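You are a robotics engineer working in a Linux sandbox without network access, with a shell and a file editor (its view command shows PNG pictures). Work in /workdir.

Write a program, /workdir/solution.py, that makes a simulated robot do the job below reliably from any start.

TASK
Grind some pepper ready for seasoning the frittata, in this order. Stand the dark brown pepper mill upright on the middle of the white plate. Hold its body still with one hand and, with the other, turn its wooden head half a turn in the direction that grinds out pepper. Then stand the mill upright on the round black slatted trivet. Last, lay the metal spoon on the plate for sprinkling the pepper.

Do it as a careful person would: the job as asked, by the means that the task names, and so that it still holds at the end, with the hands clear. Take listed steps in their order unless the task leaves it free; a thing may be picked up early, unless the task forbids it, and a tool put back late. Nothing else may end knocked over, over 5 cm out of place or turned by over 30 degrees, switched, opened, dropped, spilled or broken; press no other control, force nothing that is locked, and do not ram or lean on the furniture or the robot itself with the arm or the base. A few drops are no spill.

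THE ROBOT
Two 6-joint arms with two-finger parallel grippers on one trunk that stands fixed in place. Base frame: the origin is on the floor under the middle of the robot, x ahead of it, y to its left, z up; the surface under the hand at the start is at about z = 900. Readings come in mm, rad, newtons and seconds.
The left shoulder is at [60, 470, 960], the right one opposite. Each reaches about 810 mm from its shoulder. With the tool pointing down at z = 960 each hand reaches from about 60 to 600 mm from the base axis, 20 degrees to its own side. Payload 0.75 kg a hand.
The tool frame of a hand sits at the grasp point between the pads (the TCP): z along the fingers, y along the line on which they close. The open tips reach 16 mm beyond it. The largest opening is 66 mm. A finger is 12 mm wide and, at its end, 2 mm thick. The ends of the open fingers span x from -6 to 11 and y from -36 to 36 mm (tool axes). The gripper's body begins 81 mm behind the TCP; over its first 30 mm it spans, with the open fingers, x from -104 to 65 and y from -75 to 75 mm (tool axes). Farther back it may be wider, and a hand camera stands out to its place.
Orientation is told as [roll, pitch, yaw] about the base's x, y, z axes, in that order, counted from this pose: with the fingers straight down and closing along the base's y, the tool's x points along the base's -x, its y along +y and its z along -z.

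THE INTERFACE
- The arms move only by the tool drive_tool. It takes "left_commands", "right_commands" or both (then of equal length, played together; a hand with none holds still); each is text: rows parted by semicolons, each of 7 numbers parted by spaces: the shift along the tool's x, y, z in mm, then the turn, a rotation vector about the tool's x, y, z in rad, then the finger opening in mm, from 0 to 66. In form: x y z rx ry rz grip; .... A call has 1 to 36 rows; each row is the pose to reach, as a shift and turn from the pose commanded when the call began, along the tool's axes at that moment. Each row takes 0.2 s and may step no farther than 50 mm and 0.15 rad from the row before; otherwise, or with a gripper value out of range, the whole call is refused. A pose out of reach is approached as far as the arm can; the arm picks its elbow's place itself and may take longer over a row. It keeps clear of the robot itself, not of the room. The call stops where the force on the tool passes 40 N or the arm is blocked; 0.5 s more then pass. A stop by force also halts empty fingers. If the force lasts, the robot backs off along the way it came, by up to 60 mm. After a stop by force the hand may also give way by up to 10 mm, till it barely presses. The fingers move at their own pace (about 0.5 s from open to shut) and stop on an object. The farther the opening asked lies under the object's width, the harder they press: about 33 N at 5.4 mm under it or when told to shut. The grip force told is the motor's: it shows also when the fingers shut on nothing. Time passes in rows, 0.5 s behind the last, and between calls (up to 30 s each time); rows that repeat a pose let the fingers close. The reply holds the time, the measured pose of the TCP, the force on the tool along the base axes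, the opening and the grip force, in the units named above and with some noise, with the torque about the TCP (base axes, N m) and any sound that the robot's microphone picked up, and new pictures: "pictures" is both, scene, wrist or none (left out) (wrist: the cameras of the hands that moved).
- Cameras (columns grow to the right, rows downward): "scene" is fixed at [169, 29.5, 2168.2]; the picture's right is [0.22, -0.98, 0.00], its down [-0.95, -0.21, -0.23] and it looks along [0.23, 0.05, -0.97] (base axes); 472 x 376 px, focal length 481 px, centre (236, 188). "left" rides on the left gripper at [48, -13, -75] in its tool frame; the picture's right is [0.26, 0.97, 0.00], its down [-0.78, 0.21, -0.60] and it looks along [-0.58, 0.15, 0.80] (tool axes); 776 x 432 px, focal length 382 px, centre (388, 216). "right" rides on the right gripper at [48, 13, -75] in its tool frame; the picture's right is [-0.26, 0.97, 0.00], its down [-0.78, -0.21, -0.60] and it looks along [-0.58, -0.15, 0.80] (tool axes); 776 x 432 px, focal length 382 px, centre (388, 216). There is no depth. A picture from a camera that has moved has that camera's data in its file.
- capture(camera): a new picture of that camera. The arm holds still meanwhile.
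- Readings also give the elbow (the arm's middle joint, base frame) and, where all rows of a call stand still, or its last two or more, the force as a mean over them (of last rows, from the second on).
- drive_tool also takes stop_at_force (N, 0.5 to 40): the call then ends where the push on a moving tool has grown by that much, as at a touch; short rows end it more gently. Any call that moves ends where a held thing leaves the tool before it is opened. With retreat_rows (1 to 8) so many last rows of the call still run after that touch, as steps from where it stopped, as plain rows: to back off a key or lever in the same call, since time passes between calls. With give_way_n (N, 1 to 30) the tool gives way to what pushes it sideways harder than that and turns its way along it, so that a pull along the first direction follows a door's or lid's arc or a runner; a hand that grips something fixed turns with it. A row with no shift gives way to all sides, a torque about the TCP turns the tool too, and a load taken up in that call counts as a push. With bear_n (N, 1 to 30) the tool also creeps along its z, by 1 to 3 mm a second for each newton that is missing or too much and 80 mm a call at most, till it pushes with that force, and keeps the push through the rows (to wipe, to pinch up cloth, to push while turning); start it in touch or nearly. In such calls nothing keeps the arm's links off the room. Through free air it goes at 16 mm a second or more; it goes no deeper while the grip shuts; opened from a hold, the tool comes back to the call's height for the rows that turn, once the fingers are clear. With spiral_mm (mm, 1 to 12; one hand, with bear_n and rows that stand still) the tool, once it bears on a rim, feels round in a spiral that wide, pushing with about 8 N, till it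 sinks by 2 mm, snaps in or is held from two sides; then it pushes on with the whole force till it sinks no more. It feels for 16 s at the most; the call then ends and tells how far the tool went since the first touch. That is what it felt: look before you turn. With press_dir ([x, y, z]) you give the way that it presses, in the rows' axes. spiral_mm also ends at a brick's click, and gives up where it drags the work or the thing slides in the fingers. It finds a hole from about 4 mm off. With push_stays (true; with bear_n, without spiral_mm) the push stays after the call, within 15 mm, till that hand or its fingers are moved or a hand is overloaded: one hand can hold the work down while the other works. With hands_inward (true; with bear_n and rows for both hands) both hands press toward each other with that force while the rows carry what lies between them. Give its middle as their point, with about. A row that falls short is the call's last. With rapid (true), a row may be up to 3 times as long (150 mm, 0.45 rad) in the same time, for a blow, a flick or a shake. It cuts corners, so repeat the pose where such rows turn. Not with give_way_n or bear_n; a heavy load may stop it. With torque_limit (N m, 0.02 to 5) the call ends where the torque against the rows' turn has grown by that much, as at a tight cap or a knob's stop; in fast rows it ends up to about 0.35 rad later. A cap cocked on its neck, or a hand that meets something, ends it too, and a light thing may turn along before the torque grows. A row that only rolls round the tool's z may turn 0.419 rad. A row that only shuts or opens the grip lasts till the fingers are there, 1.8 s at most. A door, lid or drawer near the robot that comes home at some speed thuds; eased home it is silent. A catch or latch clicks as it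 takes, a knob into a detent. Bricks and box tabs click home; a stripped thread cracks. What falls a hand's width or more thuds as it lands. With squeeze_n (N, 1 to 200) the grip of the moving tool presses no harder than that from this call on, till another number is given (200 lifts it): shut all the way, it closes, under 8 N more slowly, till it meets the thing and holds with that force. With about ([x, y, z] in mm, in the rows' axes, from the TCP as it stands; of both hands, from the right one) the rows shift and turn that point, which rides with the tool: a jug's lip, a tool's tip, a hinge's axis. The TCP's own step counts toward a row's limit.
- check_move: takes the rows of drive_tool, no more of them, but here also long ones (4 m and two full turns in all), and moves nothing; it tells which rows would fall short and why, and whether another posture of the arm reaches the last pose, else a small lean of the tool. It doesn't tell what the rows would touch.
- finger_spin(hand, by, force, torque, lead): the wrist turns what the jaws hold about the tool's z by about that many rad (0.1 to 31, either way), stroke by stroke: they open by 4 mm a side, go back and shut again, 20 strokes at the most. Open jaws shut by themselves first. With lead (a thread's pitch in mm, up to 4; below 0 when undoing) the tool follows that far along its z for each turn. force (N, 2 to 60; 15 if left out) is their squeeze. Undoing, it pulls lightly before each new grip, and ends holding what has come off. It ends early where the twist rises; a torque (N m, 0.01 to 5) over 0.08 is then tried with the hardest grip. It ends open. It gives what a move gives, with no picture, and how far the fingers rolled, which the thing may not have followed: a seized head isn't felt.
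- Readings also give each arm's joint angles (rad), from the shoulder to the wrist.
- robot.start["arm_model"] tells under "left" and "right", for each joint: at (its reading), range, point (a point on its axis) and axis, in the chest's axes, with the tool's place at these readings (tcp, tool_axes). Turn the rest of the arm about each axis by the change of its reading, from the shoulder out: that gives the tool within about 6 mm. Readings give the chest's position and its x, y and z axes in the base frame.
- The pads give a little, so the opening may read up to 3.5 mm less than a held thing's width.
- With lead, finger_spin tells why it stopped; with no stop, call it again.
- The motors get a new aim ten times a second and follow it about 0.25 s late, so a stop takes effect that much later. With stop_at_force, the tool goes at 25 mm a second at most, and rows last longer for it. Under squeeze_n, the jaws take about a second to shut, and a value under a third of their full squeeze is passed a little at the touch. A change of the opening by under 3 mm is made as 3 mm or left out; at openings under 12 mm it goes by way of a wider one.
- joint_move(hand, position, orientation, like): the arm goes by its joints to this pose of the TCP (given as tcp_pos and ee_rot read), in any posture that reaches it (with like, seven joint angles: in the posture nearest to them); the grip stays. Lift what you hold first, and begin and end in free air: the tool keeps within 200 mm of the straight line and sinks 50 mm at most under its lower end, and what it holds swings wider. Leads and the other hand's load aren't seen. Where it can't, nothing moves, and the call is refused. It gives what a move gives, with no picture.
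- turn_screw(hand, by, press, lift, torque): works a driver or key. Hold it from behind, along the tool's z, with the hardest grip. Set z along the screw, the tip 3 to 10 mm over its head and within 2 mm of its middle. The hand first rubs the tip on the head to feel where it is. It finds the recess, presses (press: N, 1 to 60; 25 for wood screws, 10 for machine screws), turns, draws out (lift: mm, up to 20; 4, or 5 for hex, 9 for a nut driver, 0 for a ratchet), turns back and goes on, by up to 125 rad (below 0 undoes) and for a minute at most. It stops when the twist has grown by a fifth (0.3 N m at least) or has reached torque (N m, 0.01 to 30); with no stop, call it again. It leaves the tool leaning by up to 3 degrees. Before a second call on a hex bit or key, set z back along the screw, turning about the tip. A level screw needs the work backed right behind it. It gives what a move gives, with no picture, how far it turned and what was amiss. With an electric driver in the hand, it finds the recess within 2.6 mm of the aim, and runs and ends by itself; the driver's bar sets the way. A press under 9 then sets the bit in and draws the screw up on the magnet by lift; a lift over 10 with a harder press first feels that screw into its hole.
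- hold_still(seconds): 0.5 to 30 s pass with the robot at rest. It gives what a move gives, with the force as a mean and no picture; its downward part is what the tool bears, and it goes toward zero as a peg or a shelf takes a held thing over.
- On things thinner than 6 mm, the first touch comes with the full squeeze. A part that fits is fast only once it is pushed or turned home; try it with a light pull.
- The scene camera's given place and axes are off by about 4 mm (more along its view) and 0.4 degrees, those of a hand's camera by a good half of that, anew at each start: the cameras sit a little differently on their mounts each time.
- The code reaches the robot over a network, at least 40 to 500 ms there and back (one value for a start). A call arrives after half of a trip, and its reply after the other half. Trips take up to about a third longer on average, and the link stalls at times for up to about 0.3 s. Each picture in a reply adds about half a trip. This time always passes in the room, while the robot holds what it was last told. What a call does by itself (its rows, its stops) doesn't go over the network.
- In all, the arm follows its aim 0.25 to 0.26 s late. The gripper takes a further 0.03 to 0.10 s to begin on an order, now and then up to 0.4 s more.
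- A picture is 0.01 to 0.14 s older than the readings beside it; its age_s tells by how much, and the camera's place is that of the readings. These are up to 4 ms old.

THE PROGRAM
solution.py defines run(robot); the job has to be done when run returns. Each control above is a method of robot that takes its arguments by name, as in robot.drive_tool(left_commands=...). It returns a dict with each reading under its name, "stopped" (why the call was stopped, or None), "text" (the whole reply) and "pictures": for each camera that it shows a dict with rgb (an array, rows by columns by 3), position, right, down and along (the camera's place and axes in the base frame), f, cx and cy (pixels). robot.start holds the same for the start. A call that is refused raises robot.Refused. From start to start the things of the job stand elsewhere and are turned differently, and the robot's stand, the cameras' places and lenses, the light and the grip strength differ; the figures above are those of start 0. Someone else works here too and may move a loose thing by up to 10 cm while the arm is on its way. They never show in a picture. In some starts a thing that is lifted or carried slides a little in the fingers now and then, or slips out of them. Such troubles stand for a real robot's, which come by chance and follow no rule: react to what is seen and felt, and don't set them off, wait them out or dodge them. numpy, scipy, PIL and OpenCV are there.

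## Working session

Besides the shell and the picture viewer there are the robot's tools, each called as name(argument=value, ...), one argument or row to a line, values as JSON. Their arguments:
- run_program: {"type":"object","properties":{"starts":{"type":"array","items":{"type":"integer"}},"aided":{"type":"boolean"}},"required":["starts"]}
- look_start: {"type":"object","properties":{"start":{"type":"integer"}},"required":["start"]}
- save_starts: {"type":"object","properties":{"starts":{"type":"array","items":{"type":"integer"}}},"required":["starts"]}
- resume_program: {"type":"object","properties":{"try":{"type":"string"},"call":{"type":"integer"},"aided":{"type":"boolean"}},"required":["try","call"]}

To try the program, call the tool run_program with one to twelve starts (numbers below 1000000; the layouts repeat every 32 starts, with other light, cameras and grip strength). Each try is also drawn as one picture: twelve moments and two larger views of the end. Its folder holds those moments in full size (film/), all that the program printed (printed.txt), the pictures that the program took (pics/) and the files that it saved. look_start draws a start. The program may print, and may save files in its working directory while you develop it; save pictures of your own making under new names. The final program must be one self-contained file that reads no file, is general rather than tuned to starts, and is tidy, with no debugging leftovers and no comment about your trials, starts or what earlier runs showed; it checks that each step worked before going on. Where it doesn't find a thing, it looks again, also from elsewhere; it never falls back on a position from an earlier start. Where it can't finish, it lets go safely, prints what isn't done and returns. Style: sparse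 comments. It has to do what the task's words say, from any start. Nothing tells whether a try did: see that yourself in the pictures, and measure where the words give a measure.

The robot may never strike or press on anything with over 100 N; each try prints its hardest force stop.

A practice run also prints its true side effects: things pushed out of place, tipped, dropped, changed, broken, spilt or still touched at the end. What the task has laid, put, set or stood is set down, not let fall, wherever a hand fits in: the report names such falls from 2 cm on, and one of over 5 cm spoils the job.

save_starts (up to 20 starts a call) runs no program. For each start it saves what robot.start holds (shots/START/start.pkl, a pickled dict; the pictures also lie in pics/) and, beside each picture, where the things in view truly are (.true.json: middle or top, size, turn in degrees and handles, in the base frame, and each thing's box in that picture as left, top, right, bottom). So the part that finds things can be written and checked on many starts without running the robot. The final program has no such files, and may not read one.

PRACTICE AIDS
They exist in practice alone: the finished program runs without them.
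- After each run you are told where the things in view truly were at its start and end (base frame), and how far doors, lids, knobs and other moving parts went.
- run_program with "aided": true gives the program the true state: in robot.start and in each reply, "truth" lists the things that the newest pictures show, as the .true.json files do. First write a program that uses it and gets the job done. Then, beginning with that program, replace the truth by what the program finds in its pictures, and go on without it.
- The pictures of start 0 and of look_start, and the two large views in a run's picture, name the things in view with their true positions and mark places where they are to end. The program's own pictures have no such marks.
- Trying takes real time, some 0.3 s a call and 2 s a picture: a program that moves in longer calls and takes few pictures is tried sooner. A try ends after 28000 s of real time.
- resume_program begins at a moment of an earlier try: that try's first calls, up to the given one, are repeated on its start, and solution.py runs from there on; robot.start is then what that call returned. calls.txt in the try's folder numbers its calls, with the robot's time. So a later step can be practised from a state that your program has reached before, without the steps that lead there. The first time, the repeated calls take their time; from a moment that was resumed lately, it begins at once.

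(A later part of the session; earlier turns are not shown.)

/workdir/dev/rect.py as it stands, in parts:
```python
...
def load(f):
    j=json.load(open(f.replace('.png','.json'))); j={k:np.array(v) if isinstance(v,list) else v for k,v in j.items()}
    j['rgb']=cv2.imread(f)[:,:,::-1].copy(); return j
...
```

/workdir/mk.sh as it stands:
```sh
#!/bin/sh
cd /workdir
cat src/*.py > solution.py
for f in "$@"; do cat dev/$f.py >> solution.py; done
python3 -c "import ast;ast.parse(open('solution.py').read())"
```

```bash
cd /workdir && cat src/c_pictures.py src/d_flat.py src/e_mill.py; cat dev/hook.py dev/x_topple.py dev/tr.sh dev/summ.py
```

```text
# ---------------------------------------------------------------- pictures

def camera_axes(picture):
    return np.array([picture["right"], picture["down"], picture["along"]])


def project(picture, points):
    c = (points - picture["position"]) @ camera_axes(picture).T
    return c[..., :2] / np.maximum(c[..., 2:], 1.0) * picture["f"] + [picture["cx"] - 0.5, picture["cy"] - 0.5]


def sample(image, pixels):
    flat = pixels.reshape(-1, pixels.shape[-2], 2).astype(np.float32)
    out = cv2.remap(image, flat[..., 0], flat[..., 1], cv2.INTER_LINEAR, borderMode=cv2.BORDER_REPLICATE)
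    return out.reshape(pixels.shape[:-1] + image.shape[2:])


def in_view(picture, pixels, margin=2):
    rows, columns = picture["rgb"].shape[:2]
    return ((pixels > margin) & (pixels < [columns - 1 - margin, rows - 1 - margin])).all(-1)


def log_colour(picture, blur):
    return np.log(cv2.GaussianBlur(picture["rgb"].astype(np.float32), (0, 0), blur) + 12)


def peak(a, b, c):
    """Offset of a parabola's top from the middle one of three samples."""
    return np.clip((a - c) / np.minimum(2 * (a - 2 * b + c), -1e-9), -1, 1)


def ramp(value, low, high):
    return np.clip((value - low) / (high - low), 0, 1)


def edges_along(colour, pixels, direction, width):
    """Offsets along lines through the pixels, and how much of a sharp edge crosses there."""
    offsets = np.arange(-int(2 * width) - 4, int(2 * width) + 5) / 2
    lines = pixels[:, None] + offsets[:, None] * direction[:, None]
    beside = (direction[:, ::-1] * [1, -1])[:, None]
    profile = sum(sample(colour, lines + k * beside) for k in (-1.5, 0, 1.5)) / 3
    slope = profile[:, 2:] - profile[:, :-2]
    light = slope.mean(-1, keepdims=True)
    change = np.linalg.norm(2.5 * slope - 1.5 * light, axis=-1)
    top = (change[:, 1:-1] >= change[:, :-2]) & (change[:, 1:-1] > change[:, 2:])
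    return offsets[2:-2], top * ramp(change[:, 1:-1], 0.03, 0.2)


def agree(jacobian, offsets, strength, prior, strayed, random):
    """The change of pose that puts most lines on an edge, and the share of lines that agree."""
    count, rows = len(strength), np.arange(len(strength))
    blur = 0.7 + 0.05 * offsets[-1]
    support = ndimage.gaussian_filter1d(strength, 2 * blur, axis=1, mode="constant") * 5 * blur
    support = np.pad(np.minimum(support, 1), ((0, 0), (1, 1)))
    odds = np.cumsum(strength ** 2 + 1e-6, axis=1)
    chosen = random.integers(count, size=(1000, 7))
    drawn = (odds[chosen] < random.random((1000, 7, 1)) * odds[chosen, -1:]).sum(-1)
    a, b = jacobian[chosen].transpose(0, 2, 1), offsets[drawn][..., None]
    trials = np.linalg.solve(a @ jacobian[chosen] + np.diag(prior), a @ b - (prior * strayed)[:, None])[..., 0]
    trials = np.r_[trials, np.zeros((1, len(prior)))]
    index = np.clip(np.round(2 * (trials @ jacobian.T - offsets[0])).astype(int) + 1, 0, len(offsets) + 1)
    x = trials[(support[rows, index].mean(1) - 0.01 * (trials + strayed) ** 2 @ prior).argmax()]
    for _ in range(8):
        pull = strength * np.exp(-0.5 * ((offsets - (jacobian @ x)[:, None]) / (1.3 * blur)) ** 2)
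        weight, miss = pull.max(1), offsets[pull.argmax(1)]
        x = np.linalg.solve(jacobian.T @ (jacobian * weight[:, None]) + np.diag(5 * prior),
                            jacobian.T @ (weight * miss) - 5 * prior * strayed)
    return x, weight.mean()


def fit_outline(picture, outline, likeness, guess, middle, slack, sway):
    """Shift and turn an outline onto the picture's edges; gives its middle, its turn and a score."""
    colour = log_colour(picture, 0.7)
    zoom = picture["f"] / np.linalg.norm(guess - picture["position"])
    prior = 1 / np.r_[slack * np.ones(3) + 0.01, sway * np.ones(3) + 1e-4] ** 2
    random = np.random.default_rng(0)
    R = np.eye(3)
    for width in np.array([1, 0.6, 0.3, 0.1, 0.1]) * min(3 * np.max(slack), 18) * zoom + 3:
        points, normals = outline(middle, R)
        pixels = project(picture, points)
        shown = in_view(picture, pixels, 3)
        if shown.sum() < 20:
            return middle, R, 0.0
        points, normals, pixels = points[shown], normals[shown], pixels[shown]
        direction = unit(normals @ camera_axes(picture)[:2].T)
        gain = ((project(picture, points + normals) - pixels) * direction).sum(1)
        offsets, strength = edges_along(colour, pixels, direction, width)
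        strength *= 1 - 0.6 * sample(likeness, pixels[:, None] + (offsets[:, None] + 3) * direction[:, None])
        jacobian = np.c_[normals, np.cross(points - middle, normals)] * gain[:, None]
        x, score = agree(jacobian, offsets, strength, prior, np.r_[middle - guess, rotvec(R)], random)
        middle, R = middle + x[:3], turn(x[3:]) @ R
    return middle, R, score


# ---------------------------------------------------------------- flat things

Seen = namedtuple("Seen", "place yaw score")


class TopView:
    """A picture redrawn as seen from straight above, on a level plane."""

    def __init__(self, picture, height, near=None, radius=0.0, step=2.5):
        low, high = WORKTOP if near is None else (near[:2] - radius, near[:2] + radius)
        x, y = np.meshgrid(*(np.arange(a - 150, b + 150, step) for a, b in zip(low, high)), indexing="ij")
        self.step = step
        self.points = np.stack([x, y, np.full_like(x, height)], -1)
        self.allowed = (x >= low[0]) & (x <= high[0]) & (y >= low[1]) & (y <= high[1])
        pixels = project(picture, self.points)
        self.shown = in_view(picture, pixels, 0)
        self.colour = sample(log_colour(picture, 0.4), pixels)

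    def blur(self, image, mm):
        return cv2.GaussianBlur(image, (0, 0), mm / self.step)

    def match(self, feature, template, reach, yaws):
        """Best place and yaw of a template that is given as a function of (along, across)."""
        n = int(reach / self.step)
        x, y = np.mgrid[-n:n + 1, -n:n + 1] * self.step
        feature = (feature * self.shown).astype(np.float32)
        best = Seen(None, 0.0, -np.inf)
        for yaw in yaws:
            kernel = template(x * np.cos(yaw) + y * np.sin(yaw), y * np.cos(yaw) - x * np.sin(yaw))
            score = cv2.filter2D(feature, -1, kernel.astype(np.float32), borderType=cv2.BORDER_CONSTANT)
            at = np.unravel_index(np.where(self.allowed, score, -9).argmax(), score.shape)
            if score[at] > best.score:
                i, j = at
                shift = [peak(*score[i - 1:i + 2, j]), peak(*score[i, j - 1:j + 2]), 0]
                best = Seen(self.points[at] + self.step * np.array(shift), yaw, float(score[at]))
        return best


def share(mask):
    return mask / mask.sum()


def see_plate(picture, near=None, radius=0.0):
    view = TopView(picture, PLATE_RIM, near, radius)
    light = view.colour.mean(-1)
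    edge = np.clip((view.blur(light, 2) - view.blur(light, 8)) / 0.15, -1, 1)

    def rim(u, v):
        r = np.hypot(u, v) - 134
        kernel = -r * np.exp(-0.5 * (r / 4) ** 2)
        return kernel / abs(kernel).sum()

    return view.match(edge, rim, 146, [0.0])


def see_trivet(picture, near=None, radius=0.0):
    view = TopView(picture, TRIVET_TOP, near, radius)
    blue = 1.5 * view.colour[..., 2] - 0.5 * view.colour[..., 0]
    bars = np.clip((view.blur(blue, 1.5) - view.blur(blue, 7)) / 0.08, -1, 1)

    def slats(u, v):
        r = np.hypot(u, v)
        kernel = np.where(r < 76, np.cos(2 * np.pi * v / 20.4), 1.5 * np.cos(2 * np.pi * (r - 86) / 20) * (r < 96))
        return kernel / abs(kernel).sum()

    return view.match(bars, slats, 98, rad(np.arange(0, 180, 5)))


SPOON_MIDDLE = 10.0

# Along the spoon from its middle toward its bowl: half its width, and its height as it lies.
SPOON_SHAPE = np.array([
    (-94.5, 0, 2.5), (-93.5, 3, 2.5), (-90, 5.3, 2.2), (-78, 5.9, 1.7), (-55, 5.5, 3), (-26, 4.6, 8), (-3, 3.8, 12),
    (15, 3.1, 15.5), (24, 3, 16.3), (32, 3.8, 14.5), (35, 7.5, 13.5), (40, 12.5, 13), (48, 17.2, 12.8), (55, 19.2, 12.6),
    (62, 19.5, 12.5), (72, 18, 12.4), (81, 15, 12.2), (89, 10.5, 12), (93.5, 5, 12), (94.5, 0, 12)])


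def spoon_shape(u, v, grow):
    inside = (abs(u) < 94.5 + grow) & (abs(v) < np.interp(u, *SPOON_SHAPE.T[:2]) + grow)
    bowl = np.hypot((u - 63) / (31 + grow), v / (19.5 + grow)) < 1
    return bowl, inside & ~bowl


def see_spoon(picture, height, near=None, radius=0.0, yaws=rad(np.arange(0, 360, 4)), step=2.5):
    """The spoon's middle, with the yaw from its handle toward its bowl."""
    view = TopView(picture, height, near, radius, step)
    ground = cv2.medianBlur((view.colour * 45).astype(np.uint8), int(30 / step) * 2 + 1) / np.float32(45)
    odd = view.blur(view.colour - view.blur(ground, 3), 1.2)
    odd = np.dstack([odd.mean(-1), odd[..., 0] - odd[..., 1]])
    front = view.allowed & view.shown & (view.points[..., 0] < view.points[view.allowed, 0].mean() + 30)
    grain = np.maximum(1.5 * np.median(abs(odd[front]), axis=0), [0.03, 0.012])
    unlike = np.clip((np.linalg.norm(odd / grain, axis=-1) - 1.8) / 3, 0, 1)
    if near is None:
        tint = ground - np.median(ground[front], axis=0)
        unlike[(abs(tint[..., 0] - tint[..., 2]) > 0.2) | (abs(tint.mean(-1)) > 0.7)] = 1

    def spoon(u, v):
        bowl, handle = spoon_shape(u, v, 0.7)
        inner, outer = (np.logical_or(*spoon_shape(u, v, grow)) for grow in (5, 15))
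        flank = outer & ~inner
        return (share(bowl) + share(handle)) / 2 - 0.8 * (share(flank & (u > 25)) + share(flank & (u <= 25)))

    return view.match(unlike, spoon, 112, yaws)


def fit_spoon(picture, spoon, slack, sway):
    """Fit the spoon's outline in space, which also tells how far down it lies."""
    ring = np.r_[SPOON_SHAPE, SPOON_SHAPE[-2::-1] * [1, -1, 1]] - [0, 0, SPOON_MIDDLE]
    length = np.r_[0, np.cumsum(np.linalg.norm(np.diff(ring, axis=0), axis=1) * np.where(ring[1:, 0] > 30, 2, 1))]
    ring = np.stack([np.interp(np.linspace(0, length[-1], 220), length, c) for c in ring.T], 1)
    ring = ring @ turn([0, 0, spoon.yaw]).T

    def outline(middle, R):
        points = middle + ring @ R.T
        return points, unit(np.cross(np.gradient(points, axis=0), points - picture["position"]))

    colour = log_colour(picture, 1.2)
    around = sample(colour, project(picture, spoon.place + ring + 25 * outline(spoon.place, np.eye(3))[1])[None])[0]
    odd = colour - np.median(around, axis=0)
    shiny = ramp(np.hypot(odd.mean(-1) / 0.5, (odd[..., 0] - odd[..., 1]) / 0.15), 0.7, 1.4).astype(np.float32)
    middle, R, score = fit_outline(picture, outline, shiny, spoon.place, spoon.place, slack, sway)
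    along = R @ heading(spoon.yaw)
    return Seen(middle, np.arctan2(along[1], along[0]), float(score))


# ---------------------------------------------------------------- the mill

Mill = namedtuple("Mill", "foot axis score")

# Height over the foot and radius.
MILL_SHAPE = np.array([
    (0, 0), (0, 27), (2, 28.4), (17, 28.5), (19.5, 27.7), (21.5, 28), (27.5, 27), (29.5, 26), (38.5, 23.7), (50.5, 21.7),
    (63.5, 20.1), (80.5, 19.7), (97.5, 21.1), (109.5, 23.4), (118.5, 25.8), (121.5, 26), (124.5, 24), (126, 22.8),
    (127, 23.2), (129.5, 21.8), (132.5, 19.8), (136, 19.3), (141.5, 23), (148.5, 25.8), (156.5, 26.8), (163.5, 25.6),
    (169.5, 22), (174, 17), (176.5, 12), (177.8, 5), (180, 5), (180.5, 7), (183.5, 7.9), (187.5, 6.5), (190, 3.5),
    (190, 0)])


def mill_surface(shape):
    """Rings of the mill's surface: height, radius and the slope of the normal."""
    length = np.r_[0, np.cumsum(np.linalg.norm(np.diff(shape, axis=0), axis=1))]
    s = np.arange(0, length[-1], 0.02)
    h, r = (ndimage.gaussian_filter1d(np.interp(s, length, c), 50, mode="nearest") for c in shape.T)
    slope = np.arctan2(-np.gradient(r), np.gradient(h))
    tick = np.floor(s / 1.0 + np.r_[0, np.cumsum(abs(np.diff(slope)))] / rad(2))
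    keep = np.flatnonzero(np.diff(tick))
    return h[keep], r[keep], slope[keep]


MILL_RINGS = mill_surface(MILL_SHAPE)


def mill_outline(picture, foot, axis, count):
    """Points of the mill's outline as the camera sees it, their normals and heights on the mill."""
    h, r, slope = MILL_RINGS
    eye = picture["position"] - foot
    eye_h = eye @ axis
    eye_r = np.linalg.norm(eye - eye_h * axis)
    toward = (eye - eye_h * axis) / eye_r
    cos = (r - np.tan(slope) * (eye_h - h)) / eye_r
    ok = abs(cos) < 1
    h, r, slope, cos = h[ok], r[ok], slope[ok], cos[ok]
    sin = np.sqrt(1 - cos ** 2)
    levels = np.arange(0.5, 190, 1.5)
    t = (levels - eye_h) / (h - eye_h + 1e-6)[:, None]
    miss = np.hypot(eye_r + t * (r * cos - eye_r)[:, None], t * (r * sin)[:, None])
    ok = ((miss > np.interp(levels, *MILL_RINGS[:2]) - 0.15) | (t < 0)).all(1)
    h, r, slope, cos, sin = (np.tile(v[ok], 2)[:, None] for v in (h, r, slope, cos, sin))
    sin[len(sin) // 2:] *= -1
    outward = cos * toward + sin * np.cross(axis, toward)
    points = foot + h * axis + r * outward
    pixels = project(picture, points)
    spacing = 3 * np.linalg.norm(np.ptp(pixels, axis=0)) / count + 1e-6
    keep = np.unique(np.round(pixels / spacing), axis=0, return_index=True)[1]
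    return points[keep], (np.cos(slope) * outward + np.sin(slope) * axis)[keep], h[keep, 0]


def brownness(colour):
    red, yellow = colour[..., 0] - colour[..., 1], colour[..., 1] - colour[..., 2]
    return ramp(red, 0.24, 0.36) * ramp(red, 0.74, 0.62) * ramp(yellow - 0.5 * red, -0.06, 0.04)


def shift_to_brown(picture, brown, foot, axis, reach):
    """Move a guess across the view to where it is brown inside and not outside."""
    points, _, heights = mill_outline(picture, foot, axis, 80)
    centres = foot + heights[:, None] * axis
    axes = camera_axes(picture)
    span = np.linspace(-reach, reach, 41)
    shifts = np.stack(np.meshgrid(span, span), -1).reshape(-1, 2) @ axes[:2]
    score = -0.1 * (shifts ** 2).sum(1) / reach ** 2
    for out, weight in ((0.2, 0.5), (0.7, 0.5), (1.3, -0.7)):
        pixels = project(picture, centres + out * (points - centres) + shifts[:, None])
        score += weight * ((sample(brown, pixels) - 0.35) * in_view(picture, pixels)).mean(1)
    return foot + shifts[score.argmax()]


def see_mill(picture, foot, axis=UP, slack=10.0, sway=rad(3)):
    """Fit the mill's outline near a guess that is good to about slack and sway."""
    brown = brownness(log_colour(picture, 1.2))
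    start = shift_to_brown(picture, brown, foot, axis, 3 * np.max(slack)) if np.max(slack) > 5 else foot

    def outline(middle, R):
        return mill_outline(picture, middle - 100 * R @ axis, R @ axis, 200)[:2]

    middle, R, score = fit_outline(picture, outline, brown, foot + 100 * axis, start + 100 * axis, slack, sway)
    foot, axis = middle - 100 * R @ axis, R @ axis
    points, _, heights = mill_outline(picture, foot, axis, 80)
    inner = project(picture, (points + 2 * (foot + heights[:, None] * axis)) / 3)[None]
    shown = in_view(picture, inner)
    return Mill(foot, axis, float(score * np.sqrt((sample(brown, inner) * shown).sum() / max(shown.sum(), 1))))


def spot_mill(picture, support):
    """Seek the mill anywhere, standing or lying; support tells the height of the surface at a place."""
    view = TopView(picture, COUNTER + 100, step=4)
    brown = brownness(view.blur(view.colour, 2)) * view.shown
    blobs = view.blur(brown, 14)
    eye, best = picture["position"], Mill(None, UP, 0.0)
    for _ in range(3):
        at = np.unravel_index(blobs.argmax(), blobs.shape)
        if blobs[at] < 0.3:
            break
        near = np.linalg.norm(view.points - view.points[at], axis=-1) < 110
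        spots = view.points[near & (blobs > 0.5 * blobs[at])]
        blobs[near] = 0
        ray = spots.mean(0) - eye
        middle = eye + ray * (COUNTER + 110 - eye[2]) / ray[2]
        foot = np.r_[middle[:2], support(middle)]
        fits = [see_mill(picture, foot, UP, np.array([12, 12, 5]), rad(0.5))]
        middle = eye + ray * (support(middle) + 28 - eye[2]) / ray[2]
        along = np.linalg.svd(spots - spots.mean(0), full_matrices=False)[2][0]
        fits += [see_mill(picture, middle - 90 * axis, axis, np.array([12, 12, 8]), rad([5, 5, 8]))
                 for axis in (along, -along)]
        best = max(best, *fits, key=lambda fit: fit.score)
    return best




# ---- dev hooks
import pickle,traceback,builtins
np.set_printoptions(precision=1,suppress=True,linewidth=200)
LOG=[]; TXT=[]
def say(*a): TXT.append(f'[{len(LOG)}] '+' '.join(str(x) for x in a))
class Spy:
    def __init__(s,r): s._r=r; s.start=r.start; s.Refused=r.Refused; s.last={a:b for a,b in r.start.items() if a not in('pictures','truth')}; s.old=''
    def __getattr__(s,n):
        f=getattr(s._r,n)
        def g(**k):
            try: r=f(**k)
            except s._r.Refused as e: say('REFUSED',n,e); raise
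            if 'clock' in r: s.last={a:b for a,b in r.items() if a not in('pictures','truth')}
            tr=[t for t in r.get('truth',[]) if any(x in t['name'] for x in('pepper','plate','spoon','trivet'))] if r.get('pictures') else []
            LOG.append(dict(call=n,k=k,tag='',state=s.last,truth=tr,pictures={c:dict({a:b for a,b in p.items() if a!='rgb'},jpg=cv2.imencode('.png',p['rgb'])[1]) for c,p in (r.get('pictures') or {}).items()}))
            if r.get('stopped'): say('STOPPED',n,r['stopped'])
            for key in r:
                if 'reach' in key or 'sound' in key or 'heard' in key: say('NOTE',key,r[key])
            for t in tr:
                key=t['name']+('c' if 'centre' in t else '')
                v=str((t.get('centre'),t.get('tilt'),t.get('yaw'),t.get('now')))
                if 'centre' in t and OLD.get(key)!=v: OLD[key]=v; say('   TRUE',t['name'],t.get('centre'),*[f'{a} {t[a]}' for a in('tilt','yaw','now') if a in t])
            return r
        return g
OLD={}
def _wrap(name,fmt,owner=None):
    f=getattr(owner,name) if owner else globals()[name]
    def g(*a,**k):
        r=f(*a,**k); t=fmt(r,*a,**k)
        if t: say(name,t)
        return r
    setattr(owner,name,g) if owner else globals().__setitem__(name,g)
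_wrap('see_mill',lambda r,p,foot,axis=UP,slack=10,sway=0,*a,**k: f"{'scene' if p['rgb'].shape[1]<500 else 'wrist'} {r.score:.2f} foot {r.foot} d {r.foot-foot} axis {np.degrees(r.axis[:2])}" if r.score>.3 or p['rgb'].shape[1]>500 else '')
for n in('see_plate','see_trivet','see_spoon'): _wrap(n,lambda r,*a,**k:f'{r.score:.2f} {r.place} {np.degrees(r.yaw):.0f}')
_wrap('move',lambda r,s,p,R,*a,**k:f'{s.name} {p} err {s.p-p} {np.degrees(rotvec(s.R@R.T))} lean {np.degrees(np.arccos(-R[2,2])):.0f} st {s.stretch(p,R):.2f} w {s.width} F {s.force.round()}',Arm)
_wrap('lower',lambda r,s,*a,**k:f'{s.name} {r} {s.p} F {s.force.round()} z '+str([l['state'][s.name+'_tcp_pos'][2] for l in LOG[-10:]]),Arm)
_wrap('grip',lambda r,s,*a,**k:f'{s.name} {a} w {s.width} {s.p}',Arm)
_wrap('feel_grasp',lambda r,*a:f'waist {r.foot+WAIST*r.axis} lean {np.degrees(np.arctan2(-r.axis[0],-r.axis[2])):.1f} side {np.degrees(r.axis[1]):.1f}')
_wrap('fit_spoon',lambda r,p,g,*a:f'{r.score:.2f} {r.place} d {r.place-g.place} {np.degrees(r.yaw):.0f}')
_wrap('twist_head',lambda r,s,*a:f'{np.degrees(r):.1f} F {s.force.round()}')
_wrap('grind',lambda r,s:f'turned {np.degrees(s.turned):.1f}',Job)
_init=Failed.__init__
def _fi(s,*a): _init(s,*a); say('FAILED',*a)
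Failed.__init__=_fi
_run=run
def run(robot):
    robot=Spy(robot)
    try: _run(robot)
    except Exception: say(traceback.format_exc()); print(traceback.format_exc()[-600:])
    finally:
        open('trace.txt','w').write('\n'.join(TXT)+'\n')
        pickle.dump(dict(start={a:b for a,b in robot.start.items() if a!='pictures'},log=LOG),open('log.pkl','wb'))
_run0=_run
def _run(robot):
    job=Job(robot); pic=job.scene(); plate=job.find('plate',pic).place; mill=job.find('mill',pic)
    k=int(robot.start['pictures']['scene']['position'][0])%4
    arm=job.arm_for(mill.foot,plate)
    stood=grasp_standing(arm,mill.foot,rad(62))
    arm.move(arm.p+35*UP,arm.R,step=8)
    d=unit(plate-mill.foot)[:2]
    spot,tilt=[(plate[:2]-110*d,(0,-25)),(plate[:2]-20*d,(28,0)),(plate[:2]+[30,190*np.sign(arm.shoulder[1])],(0,-28)),(plate[:2]-30*d,(-28,15))][k]
    p=np.r_[spot,1045]
    arm.move(p,aim(arm.bearing(p),rad(62+tilt[1]),rad(tilt[0])),step=12)
    arm.release(); robot.hold_still(seconds=4); job.clear(); say('DROPPED',k)
    robot.start=dict(robot.start,**robot.last)
    _run0(robot)
#!/bin/sh
# trace lines around failures: tr.sh run [before]
grep -B${2:-6} -A1 "FAILED\|STOPPED\|REFUSED" /workdir/runs/$1/trace.txt | cut -c1-175
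import sys,glob,pickle,re,numpy as np
for d in sorted(glob.glob(f'/workdir/runs/{sys.argv[1]}_*'),key=lambda s:int(s.split('start')[1])):
    L=pickle.load(open(d+'/log.pkl','rb'))['log']; T=open(d+'/trace.txt').read()
    tw=[(int(a),float(b)) for a,b in re.findall(r'\[(\d+)\] twist_head (\S+)',T)]
    tr=lambda n:[(i,t) for i,l in enumerate(L) for t in l['truth'] if t['name']==n and 'centre' in t]
    M=tr('pepper mill'); P=tr('dinner plate'); o=d.split('start')[1].rjust(4)
    if M and tw:
        G=[t for i,t in M if tw[0][0]-9<i<tw[-1][0]+12] or [M[-1][1]]
        pl=[t for i,t in P if i<tw[0][0]][-1]['centre']
        o+=' off %2.0f..%2.0f'%tuple(f(np.hypot(*np.subtract(t['centre'],pl)[:2]) for t in G) for f in(min,max))+' yaw %2.0f'%np.ptp([t['yaw'] for t in G])+' tilt %d/%d'%(max(t.get('tilt',0) for t in G),max(t.get('tilt',0) for i,t in M))
    F=[(np.linalg.norm(l['state'][a+'_wrist_force']),i) for i,l in enumerate(L) for a in('left','right')]
    o+=' F %2.0f@%d'%max(F)+' tw '+'/'.join('%.0f'%b for a,b in tw)
    sc={}
    for i,s in re.findall(r'\[(\d+)\] see_mill wrist (\S+)',T): sc[i]=max(sc.get(i,0),float(s))
    o+=' mill %.2f'%min(sc.values(),default=0)+' spoon %.2f'%min(map(float,re.findall(r'fit_spoon (\S+)',T)),default=0)
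    E=[(np.linalg.norm(np.array(e.split(),float)),i) for i,e in re.findall(r'\[(\d+)\] move \w+ \[[^\]]*\] err \[([^\]]*)\]',T)]
    o+=' err %.0f@%s'%max(E)+' w '+'/'.join(re.findall(r'grip \w+ \(1\d,\) w (\S+)',T))+' stilt %s'%max([t.get('tilt',0) for i,t in tr('spoon')],default='-')+' notes %d'%T.count('NOTE')
    print(o,'|',' ; '.join(f'{i}:{s[:38]}' for i,s in re.findall(r'\[(\d+)\] FAILED (.*)',T)))
```

```bash
cd /workdir && ls runs | tail -30; python3 dev/summ.py 017; ls runs/017_start1; head -c 5000 runs/017_start1/printed.txt
```

```text
013_start0
013_start1
013_start2
013_start4
013_start5
013_start6
013_start7
013_start9
014_start10
014_start14
014_start5
014_start9
015_start0
015_start14
015_start2
015_start5
016_start11
016_start12
016_start13
016_start15
016_start16
016_start17
016_start3
016_start6
016_start7
016_start8
017_start0
017_start1
017_start3
017_start5
   0 off  2.. 4 yaw  1 tilt 1/1 F 32@164 tw 61/61/62 mill 0.49 spoon 0.16 err 7@12 w 5.3 stilt 12 notes 1 | 142:the spoon is not where it was
   1 F 32@154 tw  mill 0.73 spoon 0.00 err 10@12 w  stilt 0 notes 80 | 30:the left arm cannot reach that far ; 38:the left arm cannot reach that far ; 46:the left arm cannot reach that far ; 54:the left arm cannot reach that far ; 63:the left arm cannot reach that far ; 71:the left arm cannot reach that far ; 79:the left arm cannot reach that far ; 87:the left arm cannot reach that far ; 96:the left arm cannot reach that far ; 104:the left arm cannot reach that far ; 112:the left arm cannot reach that far ; 120:the left arm cannot reach that far ; 129:the left arm cannot reach that far ; 137:the left arm cannot reach that far ; 145:the left arm cannot reach that far ; 153:the left arm cannot reach that far ; 162:the left arm cannot reach that far ; 170:the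 left arm cannot reach that far ; 178:the left arm cannot reach that far ; 186:the left arm cannot reach that far
   3 off  8..10 yaw  5 tilt 0/0 F 32@121 tw 61/62/62 mill 0.57 spoon 0.76 err 12@12 w 4.8 stilt 92 notes 0 | 
   5 off  7.. 9 yaw  1 tilt 0/91 F 30@175 tw 61/61/62 mill 0.49 spoon 0.43 err 10@14 w 6.4 stilt 17 notes 1 | 151:the spoon is not where it was
calls.txt
film
film.png
log.pkl
pics
printed.txt
solution.py
trace.txt
Setback: the left arm cannot reach that far.
Setback: the left arm cannot reach that far.
Setback: the left arm cannot reach that far.
Setback: the left arm cannot reach that far.
Setback: the left arm cannot reach that far.
Setback: the left arm cannot reach that far.
Setback: the left arm cannot reach that far.
Setback: the left arm cannot reach that far.
Setback: the left arm cannot reach that far.
Setback: the left arm cannot reach that far.
Setback: the left arm cannot reach that far.
Setback: the left arm cannot reach that far.
Setback: the left arm cannot reach that far.
Setback: the left arm cannot reach that far.
Setback: the left arm cannot reach that far.
Setback: the left arm cannot reach that far.
Setback: the left arm cannot reach that far.
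Setback: the left arm cannot reach that far.
Setback: the left arm cannot reach that far.
Setback: the left arm cannot reach that far.
Not done: grinding pepper over the plate; standing the mill on the trivet; laying the spoon on the plate; checking that the mill still stands on the trivet; taking the hands away.
```

```bash
cd /workdir && ./mk.sh && wc -l solution.py && sed -n 1,75p runs/017_start1/trace.txt | cut -c1-220
```

```text
975 solution.py
[3]    TRUE pepper mill [592.0, 68.0, 1001.0] tilt 0 yaw -90.0
[3]    TRUE dinner plate [357.0, 102.0, 912.0] tilt 0 yaw 2.0
[3]    TRUE pepper mill head [592.0, 68.0, 1090.0] now 0.0
[3]    TRUE spoon [418.0, -222.0, 909.0] tilt 0 yaw -92.0
[3]    TRUE trivet [365.0, 407.0, 909.0] tilt 0 yaw 40.0
[3] see_plate 0.86 [345.2 103.7 924. ] 0
[3] see_mill scene 0.35 foot [ 581.4 -113.6  967.1] d [30.7 26.   1.1] axis [ 38.6 -42.3]
[3] see_mill scene 0.39 foot [ 708.  -238.9  962.9] d [24.5 22.2 -3.1] axis [-41.4  39.5]
[3] see_mill scene 0.76 foot [581.2  70.1 937.6] d [14.8 30.8 -0.4] axis [-0.1  0. ]
[3] see_mill scene 0.31 foot [656.9  75.2 965.8] d [ 14.6 -30.7  -0.2] axis [-47.  -32.8]
[4] move left [ 462.2  161.4 1055. ] err [0.8 0.2 2.5] [-0.2 -0.2 -0. ] lean 55 st 0.66 w 65.9 F [-10.   9.  -3.]
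[5]    TRUE pepper mill nut [592.0, 68.0, 1122.0] now 0.0
[5] see_mill wrist 0.78 foot [592.9  63.2 930.7] d [11.7 -6.9 -6.9] axis [-0.1  0. ]
[6] move left [ 554.2   92.7 1036.5] err [-1.5 -2.7 -2. ] [ 0.1  0.1 -0.2] lean 62 st 0.79 w 65.9 F [-13.  11.  -0.]
[7] see_mill wrist 0.83 foot [591.9  64.2 933.8] d [-1.   1.   3.1] axis [-0.1 -0.2]
[8] move left [ 591.7   64.  1013.8] err [ 0.4  1.6 -0.3] [0.1 0.4 0. ] lean 62 st 0.85 w 65.9 F [-17.  13.  -2.]
[9] see_mill wrist 0.73 foot [593.3  63.5 936.1] d [ 1.5 -0.7  2.3] axis [-0.5 -0. ]
[10] grip left () w 39.1 [ 592.5   65.7 1013.6]
[12] move left [ 592.5   65.7 1048.5] err [ 0.1  0.4 -9.9] [ 0.6  0.6 -0. ] lean 62 st 0.87 w 39.1 F [  1.   1. -12.]
[13] move left [ 453.9   88.2 1045. ] err [-1.7  0.1 -4. ] [ 0.4  0.3 -0.2] lean 37 st 0.81 w 39.1 F [ 15. -14.  -0.]
[16] move left [ 432.   108.  1076.2] err [-1.9 -2.1  3.3] [-0.3 -0.2 -0.5] lean 36 st 0.80 w 65.9 F [ 13. -14.   3.]
[17] move left [ 410.   125.8 1114.7] err [-1.   0.7  0.7] [-0.1 -0.1 -0. ] lean 37 st 0.80 w 65.9 F [ 13. -12.   5.]
[18] move left [ 369.1  246.7 1160. ] err [0.5 1.2 0.4] [ 0.1 -0.2  0.3] lean 37 st 0.73 w 65.9 F [11. -9.  7.]
[19] move left [ 294.9  470.  1190. ] err [-1.   1.6  2.6] [-0.1 -0.4 -0. ] lean 0 st 0.81 w 65.9 F [ -9.  -0. -12.]
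[19] DROPPED 0
[22]    TRUE pepper mill [355.0, -43.0, 944.0] tilt 101 yaw 68.0
[22]    TRUE pepper mill head [389.0, -124.0, 928.0] now -6.2
[22] see_plate 0.80 [345.1 104.  924. ] 0
[22] see_mill scene 0.38 foot [ 581.2 -114.7  966.5] d [32.4 25.9  0.5] axis [ 39.2 -41.7]
[22] see_mill scene 0.38 foot [ 709.7 -238.5  965. ] d [26.3 21.5 -1. ] axis [-41.8  39.2]
[22] see_mill scene 0.70 foot [323.6  14.2 932.1] d [-8.5  7.3  4.1] axis [ 21.8 -52.7]
[22] see_mill scene 0.51 foot [ 389.7 -151.9  925. ] d [ 5.5 13.6 -3. ] axis [-20.9  53.3]
[23] NOTE left hand out of reach, approached as far as the arm can row 13 (row 13: joint 5 at its end (1 is at the shoulder); short by 18.0 mm and 0.035 rad)
[25] NOTE left hand out of reach, approached as far as the arm can row 1 (row 1: joint 5 at its end (1 is at the shoulder); short by 19.0 mm and 0.035 rad)
[27] NOTE left hand out of reach, approached as far as the arm can row 1 (row 1: joint 5 at its end (1 is at the shoulder); short by 19.0 mm and 0.035 rad)
[29] NOTE left hand out of reach, approached as far as the arm can row 1 (row 1: joint 5 at its end (1 is at the shoulder); short by 19.0 mm and 0.035 rad)
[30] FAILED the left arm cannot reach that far
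[31] NOTE left hand out of reach, approached as far as the arm can row 1 (row 1: joint 5 at its end (1 is at the shoulder); short by 7.0 mm and 0.017 rad)
[33] NOTE left hand out of reach, approached as far as the arm can row 1 (row 1: joint 5 at its end (1 is at the shoulder); short by 7.0 mm and 0.017 rad)
[35] NOTE left hand out of reach, approached as far as the arm can row 1 (row 1: joint 5 at its end (1 is at the shoulder); short by 6.0 mm and 0.017 rad)
[37] NOTE left hand out of reach, approached as far as the arm can row 1 (row 1: joint 5 at its end (1 is at the shoulder); short by 8.0 mm and 0.017 rad)
[38] FAILED the left arm cannot reach that far
[39] NOTE left hand out of reach, approached as far as the arm can row 1 (row 1: joint 5 at its end (1 is at the shoulder); short by 7.0 mm and 0.017 rad)
[41] NOTE left hand out of reach, approached as far as the arm can row 1 (row 1: joint 5 at its end (1 is at the shoulder); short by 6.0 mm and 0.017 rad)
[43] NOTE left hand out of reach, approached as far as the arm can row 1 (row 1: joint 5 at its end (1 is at the shoulder); short by 6.0 mm and 0.017 rad)
[45] NOTE left hand out of reach, approached as far as the arm can row 1 (row 1: joint 5 at its end (1 is at the shoulder); short by 6.0 mm and 0.017 rad)
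[46] FAILED the left arm cannot reach that far
[47] NOTE left hand out of reach, approached as far as the arm can row 1 (row 1: joint 5 at its end (1 is at the shoulder); short by 6.0 mm and 0.017 rad)
[49] NOTE left hand out of reach, approached as far as the arm can row 1 (row 1: joint 5 at its end (1 is at the shoulder); short by 6.0 mm and 0.017 rad)
[51] NOTE left hand out of reach, approached as far as the arm can row 1 (row 1: joint 5 at its end (1 is at the shoulder); short by 6.0 mm and 0.017 rad)
[53] NOTE left hand out of reach, approached as far as the arm can row 1 (row 1: joint 5 at its end (1 is at the shoulder); short by 6.0 mm and 0.017 rad)
[54] FAILED the left arm cannot reach that far
[55] see_plate 0.46 [344.2 102.8 924. ] 0
[55] see_mill scene 0.36 foot [ 581.1 -115.8  967.7] d [33.6 26.6  1.7] axis [ 39.5 -41.5]
[55] see_mill scene 0.37 foot [ 710.8 -239.1  964.2] d [24.8 18.2 -1.8] axis [-42.1  38.7]
[55] see_mill scene 0.72 foot [323.8  14.9 929.5] d [-12.2   8.6   1.5] axis [ 21.5 -53. ]
[55] see_mill scene 0.51 foot [ 389.6 -152.3  924.6] d [10.3 16.1 -3.4] axis [-20.7  53.4]
[56] NOTE left hand out of reach, approached as far as the arm can row 1 (row 1: joint 5 at its end (1 is at the shoulder); short by 18.0 mm and 0.035 rad)
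[58] NOTE left hand out of reach, approached as far as the arm can row 1 (row 1: joint 5 at its end (1 is at the shoulder); short by 20.0 mm and 0.035 rad)
[60] NOTE left hand out of reach, approached as far as the arm can row 1 (row 1: joint 5 at its end (1 is at the shoulder); short by 21.0 mm and 0.035 rad)
[62] NOTE left hand out of reach, approached as far as the arm can row 1 (row 1: joint 5 at its end (1 is at the shoulder); short by 20.0 mm and 0.035 rad)
[63] FAILED the left arm cannot reach that far
[64] NOTE left hand out of reach, approached as far as the arm can row 1 (row 1: joint 5 at its end (1 is at the shoulder); short by 6.0 mm and 0.017 rad)
[66] NOTE left hand out of reach, approached as far as the arm can row 1 (row 1: joint 5 at its end (1 is at the shoulder); short by 8.0 mm and 0.017 rad)
[68] NOTE left hand out of reach, approached as far as the arm can row 1 (row 1: joint 5 at its end (1 is at the shoulder); short by 7.0 mm and 0.017 rad)
[70] NOTE left hand out of reach, approached as far as the arm can row 1 (row 1: joint 5 at its end (1 is at the shoulder); short by 8.0 mm and 0.017 rad)
[71] FAILED the left arm cannot reach that far
[72] NOTE left hand out of reach, approached as far as the arm can row 1 (row 1: joint 5 at its end (1 is at the shoulder); short by 6.0 mm and 0.017 rad)
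[74] NOTE left hand out of reach, approached as far as the arm can row 1 (row 1: joint 5 at its end (1 is at the shoulder); short by 5.0 mm and 0.017 rad)
[76] NOTE left hand out of reach, approached as far as the arm can row 1 (row 1: joint 5 at its end (1 is at the shoulder); short by 5.0 mm and 0.017 rad)
[78] NOTE left hand out of reach, approached as far as the arm can row 1 (row 1: joint 5 at its end (1 is at the shoulder); short by 8.0 mm and 0.017 rad)
[79] FAILED the left arm cannot reach that far
[80] NOTE left hand out of reach, approached as far as the arm can row 1 (row 1: joint 5 at its end (1 is at the shoulder); short by 5.0 mm and 0.017 rad)
[82] NOTE left hand out of reach, approached as far as the arm can row 1 (row 1: joint 5 at its end (1 is at the shoulder); short by 5.0 mm and 0.017 rad)
[84] NOTE left hand out of reach, approached as far as the arm can row 1 (row 1: joint 5 at its end (1 is at the shoulder); short by 8.0 mm and 0.017 rad)
```

run_program(
  starts=[18,20],
)

```text
start 18: the program ran to its end; ended at 242 s after 160 calls; force stops 0; side effects: none; picture: runs/018_start18/film.png
truly, at the start (base frame, mm): pepper mill middle [592.0, 168.0, 1001.0], turned -90.0 degrees; dinner plate middle [366.0, 132.0, 912.0], turned -94.0 degrees; pepper mill head middle [592.0, 168.0, 1090.0], turned to 0.0 degrees (shut 0.0, open 360.0); trivet top [319.0, 438.0, 918.0], turned -83.0 degrees; spoon middle [366.0, -132.0, 909.0], turned 71.0 degrees; trivet middle [319.0, 438.0, 909.0], turned -83.0 degrees; salt mill nut middle [630.0, -410.0, 1084.0], turned to 0.0 degrees (shut 0.0, open 180.0); salt mill head middle [630.0, -410.0, 1052.0], turned to 0.0 degrees (shut 0.0, open 360.0); back left burner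 knob middle [598.0, 408.0, 917.0], turned to 0.0 degrees (shut 0.0, open 180.0); salt mill middle [630.0, -410.0, 963.0], turned -90.0 degrees; oven temperature dial middle [219.0, 630.0, 796.0], turned to 0.0 degrees (shut 0.0, open 260.0); pepper mill nut middle [592.0, 168.0, 1122.0], turned to 0.0 degrees (shut 0.0, open 180.0); front left burner knob middle [658.0, 408.0, 917.0], turned to 0.0 degrees (shut 0.0, open 180.0)
truly, at the end (base frame, mm): pepper mill middle [318.0, 437.0, 981.0], turned -66.0 degrees; dinner plate middle [366.0, 132.0, 912.0], turned -93.0 degrees; pepper mill head middle [318.0, 437.0, 1070.0], turned to 183.1 degrees (shut 0.0, open 360.0); spoon middle [360.0, 128.0, 920.0], turned 62.0 degrees; pepper mill nut middle [318.0, 437.0, 1102.0], turned to 0.0 degrees (shut 0.0, open 180.0); trivet middle [319.0, 438.0, 909.0], turned -83.0 degrees; salt mill nut middle [630.0, -410.0, 1084.0], turned to 0.0 degrees (shut 0.0, open 180.0); salt mill head middle [630.0, -410.0, 1052.0], turned to 0.0 degrees (shut 0.0, open 360.0); salt mill middle [630.0, -410.0, 963.0], turned -90.0 degrees; back left burner knob middle [598.0, 408.0, 917.0], turned to 0.0 degrees (shut 0.0, open 180.0); oven temperature dial middle [219.0, 630.0, 796.0], turned to 0.0 degrees (shut 0.0, open 260.0)
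truly, parts that move: pepper mill head turns from 0 (shut) to 360 (open) degrees: 0 at the start, -0.1 to 183.1 on the way, 183.1 at the end; salt mill nut turns from 0 (shut) to 180 (open) degrees: 0 at the start, 0 to 0 on the way, 0 at the end; salt mill head turns from 0 (shut) to 360 (open) degrees: 0 at the start, 0 to 0 on the way, 0 at the end; back left burner knob turns from 0 (shut) to 180 (open) degrees: 0 at the start, 0 to 0 on the way, 0 at the end; oven temperature dial turns from 0 (shut) to 260 (open) degrees: 0 at the start, 0 to 0 on the way, 0 at the end; pepper mill nut turns from 0 (shut) to 180 (open) degrees: 0 at the start, 0 to 0 on the way, 0 at the end; front left burner knob turns from 0 (shut) to 180 (open) degrees: 0 at the start, 0 to 0 on the way, 0 at the end; top drawer unit drawer slides from 0 (shut) to 475 (open) mm: 0 at the start, 0 to 0 on the way, 0 at the end
Done.

start 20: the program ran to its end; ended at 282 s after 195 calls; force stops 0; side effects: none; picture: runs/018_start20/film.png
truly, at the start (base frame, mm): pepper mill middle [592.0, 68.0, 1001.0], turned -90.0 degrees; dinner plate middle [385.0, 50.0, 912.0], turned -90.0 degrees; pepper mill head middle [592.0, 68.0, 1090.0], turned to 0.0 degrees (shut 0.0, open 360.0); trivet top [337.0, 365.0, 918.0], turned -144.0 degrees; spoon middle [328.0, -198.0, 909.0], turned 13.0 degrees; trivet middle [337.0, 365.0, 909.0], turned -144.0 degrees; salt mill head middle [630.0, -510.0, 1052.0], turned to 0.0 degrees (shut 0.0, open 360.0); oven temperature dial middle [219.0, 530.0, 796.0], turned to 0.0 degrees (shut 0.0, open 260.0); salt mill middle [630.0, -510.0, 963.0], turned -90.0 degrees; back left burner knob middle [598.0, 308.0, 917.0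], turned to 0.0 degrees (shut 0.0, open 180.0)
truly, at the end (base frame, mm): pepper mill middle [339.0, 366.0, 981.0], turned -72.0 degrees; dinner plate middle [385.0, 50.0, 912.0], turned -90.0 degrees; pepper mill head middle [339.0, 366.0, 1070.0], turned to 181.3 degrees (shut 0.0, open 360.0); trivet top [337.0, 365.0, 918.0], turned -144.0 degrees; spoon middle [368.0, 40.0, 921.0], turned 61.0 degrees; pepper mill nut middle [339.0, 366.0, 1102.0], turned to 0.0 degrees (shut 0.0, open 180.0); trivet middle [337.0, 365.0, 909.0], turned -144.0 degrees; salt mill nut middle [630.0, -510.0, 1084.0], turned to 0.0 degrees (shut 0.0, open 180.0); salt mill head middle [630.0, -510.0, 1052.0], turned to 0.0 degrees (shut 0.0, open 360.0); oven temperature dial middle [219.0, 530.0, 796.0], turned to 0.0 degrees (shut 0.0, open 260.0); salt mill middle [630.0, -510.0, 963.0], turned -90.0 degrees; back left burner knob middle [598.0, 308.0, 917.0], turned to 0.0 degrees (shut 0.0, open 180.0)
truly, parts that move: pepper mill head turns from 0 (shut) to 360 (open) degrees: 0 at the start, -0.1 to 181.3 on the way, 181.3 at the end; salt mill head turns from 0 (shut) to 360 (open) degrees: 0 at the start, 0 to 0 on the way, 0 at the end; oven temperature dial turns from 0 (shut) to 260 (open) degrees: 0 at the start, 0 to 0 on the way, 0 at the end; back left burner knob turns from 0 (shut) to 180 (open) degrees: 0 at the start, 0 to 0 on the way, 0 at the end; front left burner knob turns from 0 (shut) to 180 (open) degrees: 0 at the start, 0 to 0 on the way, 0 at the end; top drawer unit drawer slides from 0 (shut) to 475 (open) mm: 0 at the start, 0 to 0 on the way, 0 at the end; back middle burner knob turns from 0 (shut) to 180 (open) degrees: 0 at the start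, 0 to 0 on the way, 0 at the end; pepper mill nut turns from 0 (shut) to 180 (open) degrees: 0 at the start, 0 to 0 on the way, 0 at the end
Setback: the fingers did not close on the spoon's handle.
Done.
```

```bash
cd /workdir; python3 - <<'E'
import pickle,numpy as np
np.set_printoptions(precision=3,suppress=True,linewidth=200)
d=pickle.load(open('runs/017_start1/log.pkl','rb'))
m=d['start']['arm_model']['left']
for k,v in m.items(): print(k,np.array(v) if k!='x' else v)
for i in (21,22,23,24,25,30,31,38):
    s=d['log'][i]['state']; print(i,d['log'][i]['call'],s['left_joint angles'],s['left_tcp_pos'],s['left_ee_rot'])
E
```

```text
at [-0.002 -0.337  0.     1.585  0.     1.9   -0.003]
range [[-3.054  3.054]
 [-1.815  1.222]
 [ 0.     0.   ]
 [ 0.035  3.107]
 [-3.054  3.054]
 [-1.833  2.199]
 [-3.054  3.054]]
point [[ 60.  470.  -48. ]
 [ 60.  470.    0. ]
 [ 60.  470.    0. ]
 [ 17.1 469.9 302.8]
 [206.8 470.3 366.1]
 [301.7 470.5 397.8]
 [300.9 470.5 293. ]]
axis [[ 0.     0.    -1.   ]
 [-0.002  1.     0.   ]
 [ 0.     0.     0.   ]
 [-0.002  1.     0.   ]
 [-0.949 -0.002 -0.316]
 [-0.002  1.    -0.   ]
 [ 0.007  0.     1.   ]]
slides [False False False False False False False]
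tcp [300.3 470.5 198. ]
tool_axes [[-1.     0.     0.006]
 [ 0.     1.    -0.   ]
 [-0.006 -0.    -1.   ]]
21 capture [-0.01, -0.321, 0.0, 1.449, 0.003, 2.009, -0.009] [294.0, 471.9, 1192.8] [-0.002, -0.009, 0.002]
22 drive_tool [0.85, 0.377, 0.0, 0.815, -0.024, 2.183, -0.065] [325.6, 173.5, 1133.8] [0.009, 0.234, -0.901]
23 joint_move [0.85, 0.377, 0.0, 0.81, -0.024, 2.189, -0.063] [325.4, 173.5, 1135.0] [0.009, 0.234, -0.901]
24 drive_tool [0.86, 0.391, 0.0, 0.785, -0.024, 2.189, -0.065] [325.0, 167.7, 1135.0] [0.009, 0.225, -0.91]
25 joint_move [0.86, 0.393, 0.0, 0.782, -0.023, 2.192, -0.063] [324.9, 167.3, 1135.2] [0.007, 0.227, -0.913]
30 drive_tool [0.878, 0.407, 0.0, 0.747, -0.023, 2.194, -0.065] [322.6, 159.2, 1137.8] [0.007, 0.208, -0.929]
31 joint_move [0.878, 0.407, 0.0, 0.744, -0.023, 2.194, -0.065] [322.9, 159.1, 1138.6] [0.007, 0.204, -0.929]
38 drive_tool [0.878, 0.407, 0.0, 0.735, -0.019, 2.197, -0.065] [322.7, 158.3, 1141.0] [0.005, 0.197, -0.93]
```

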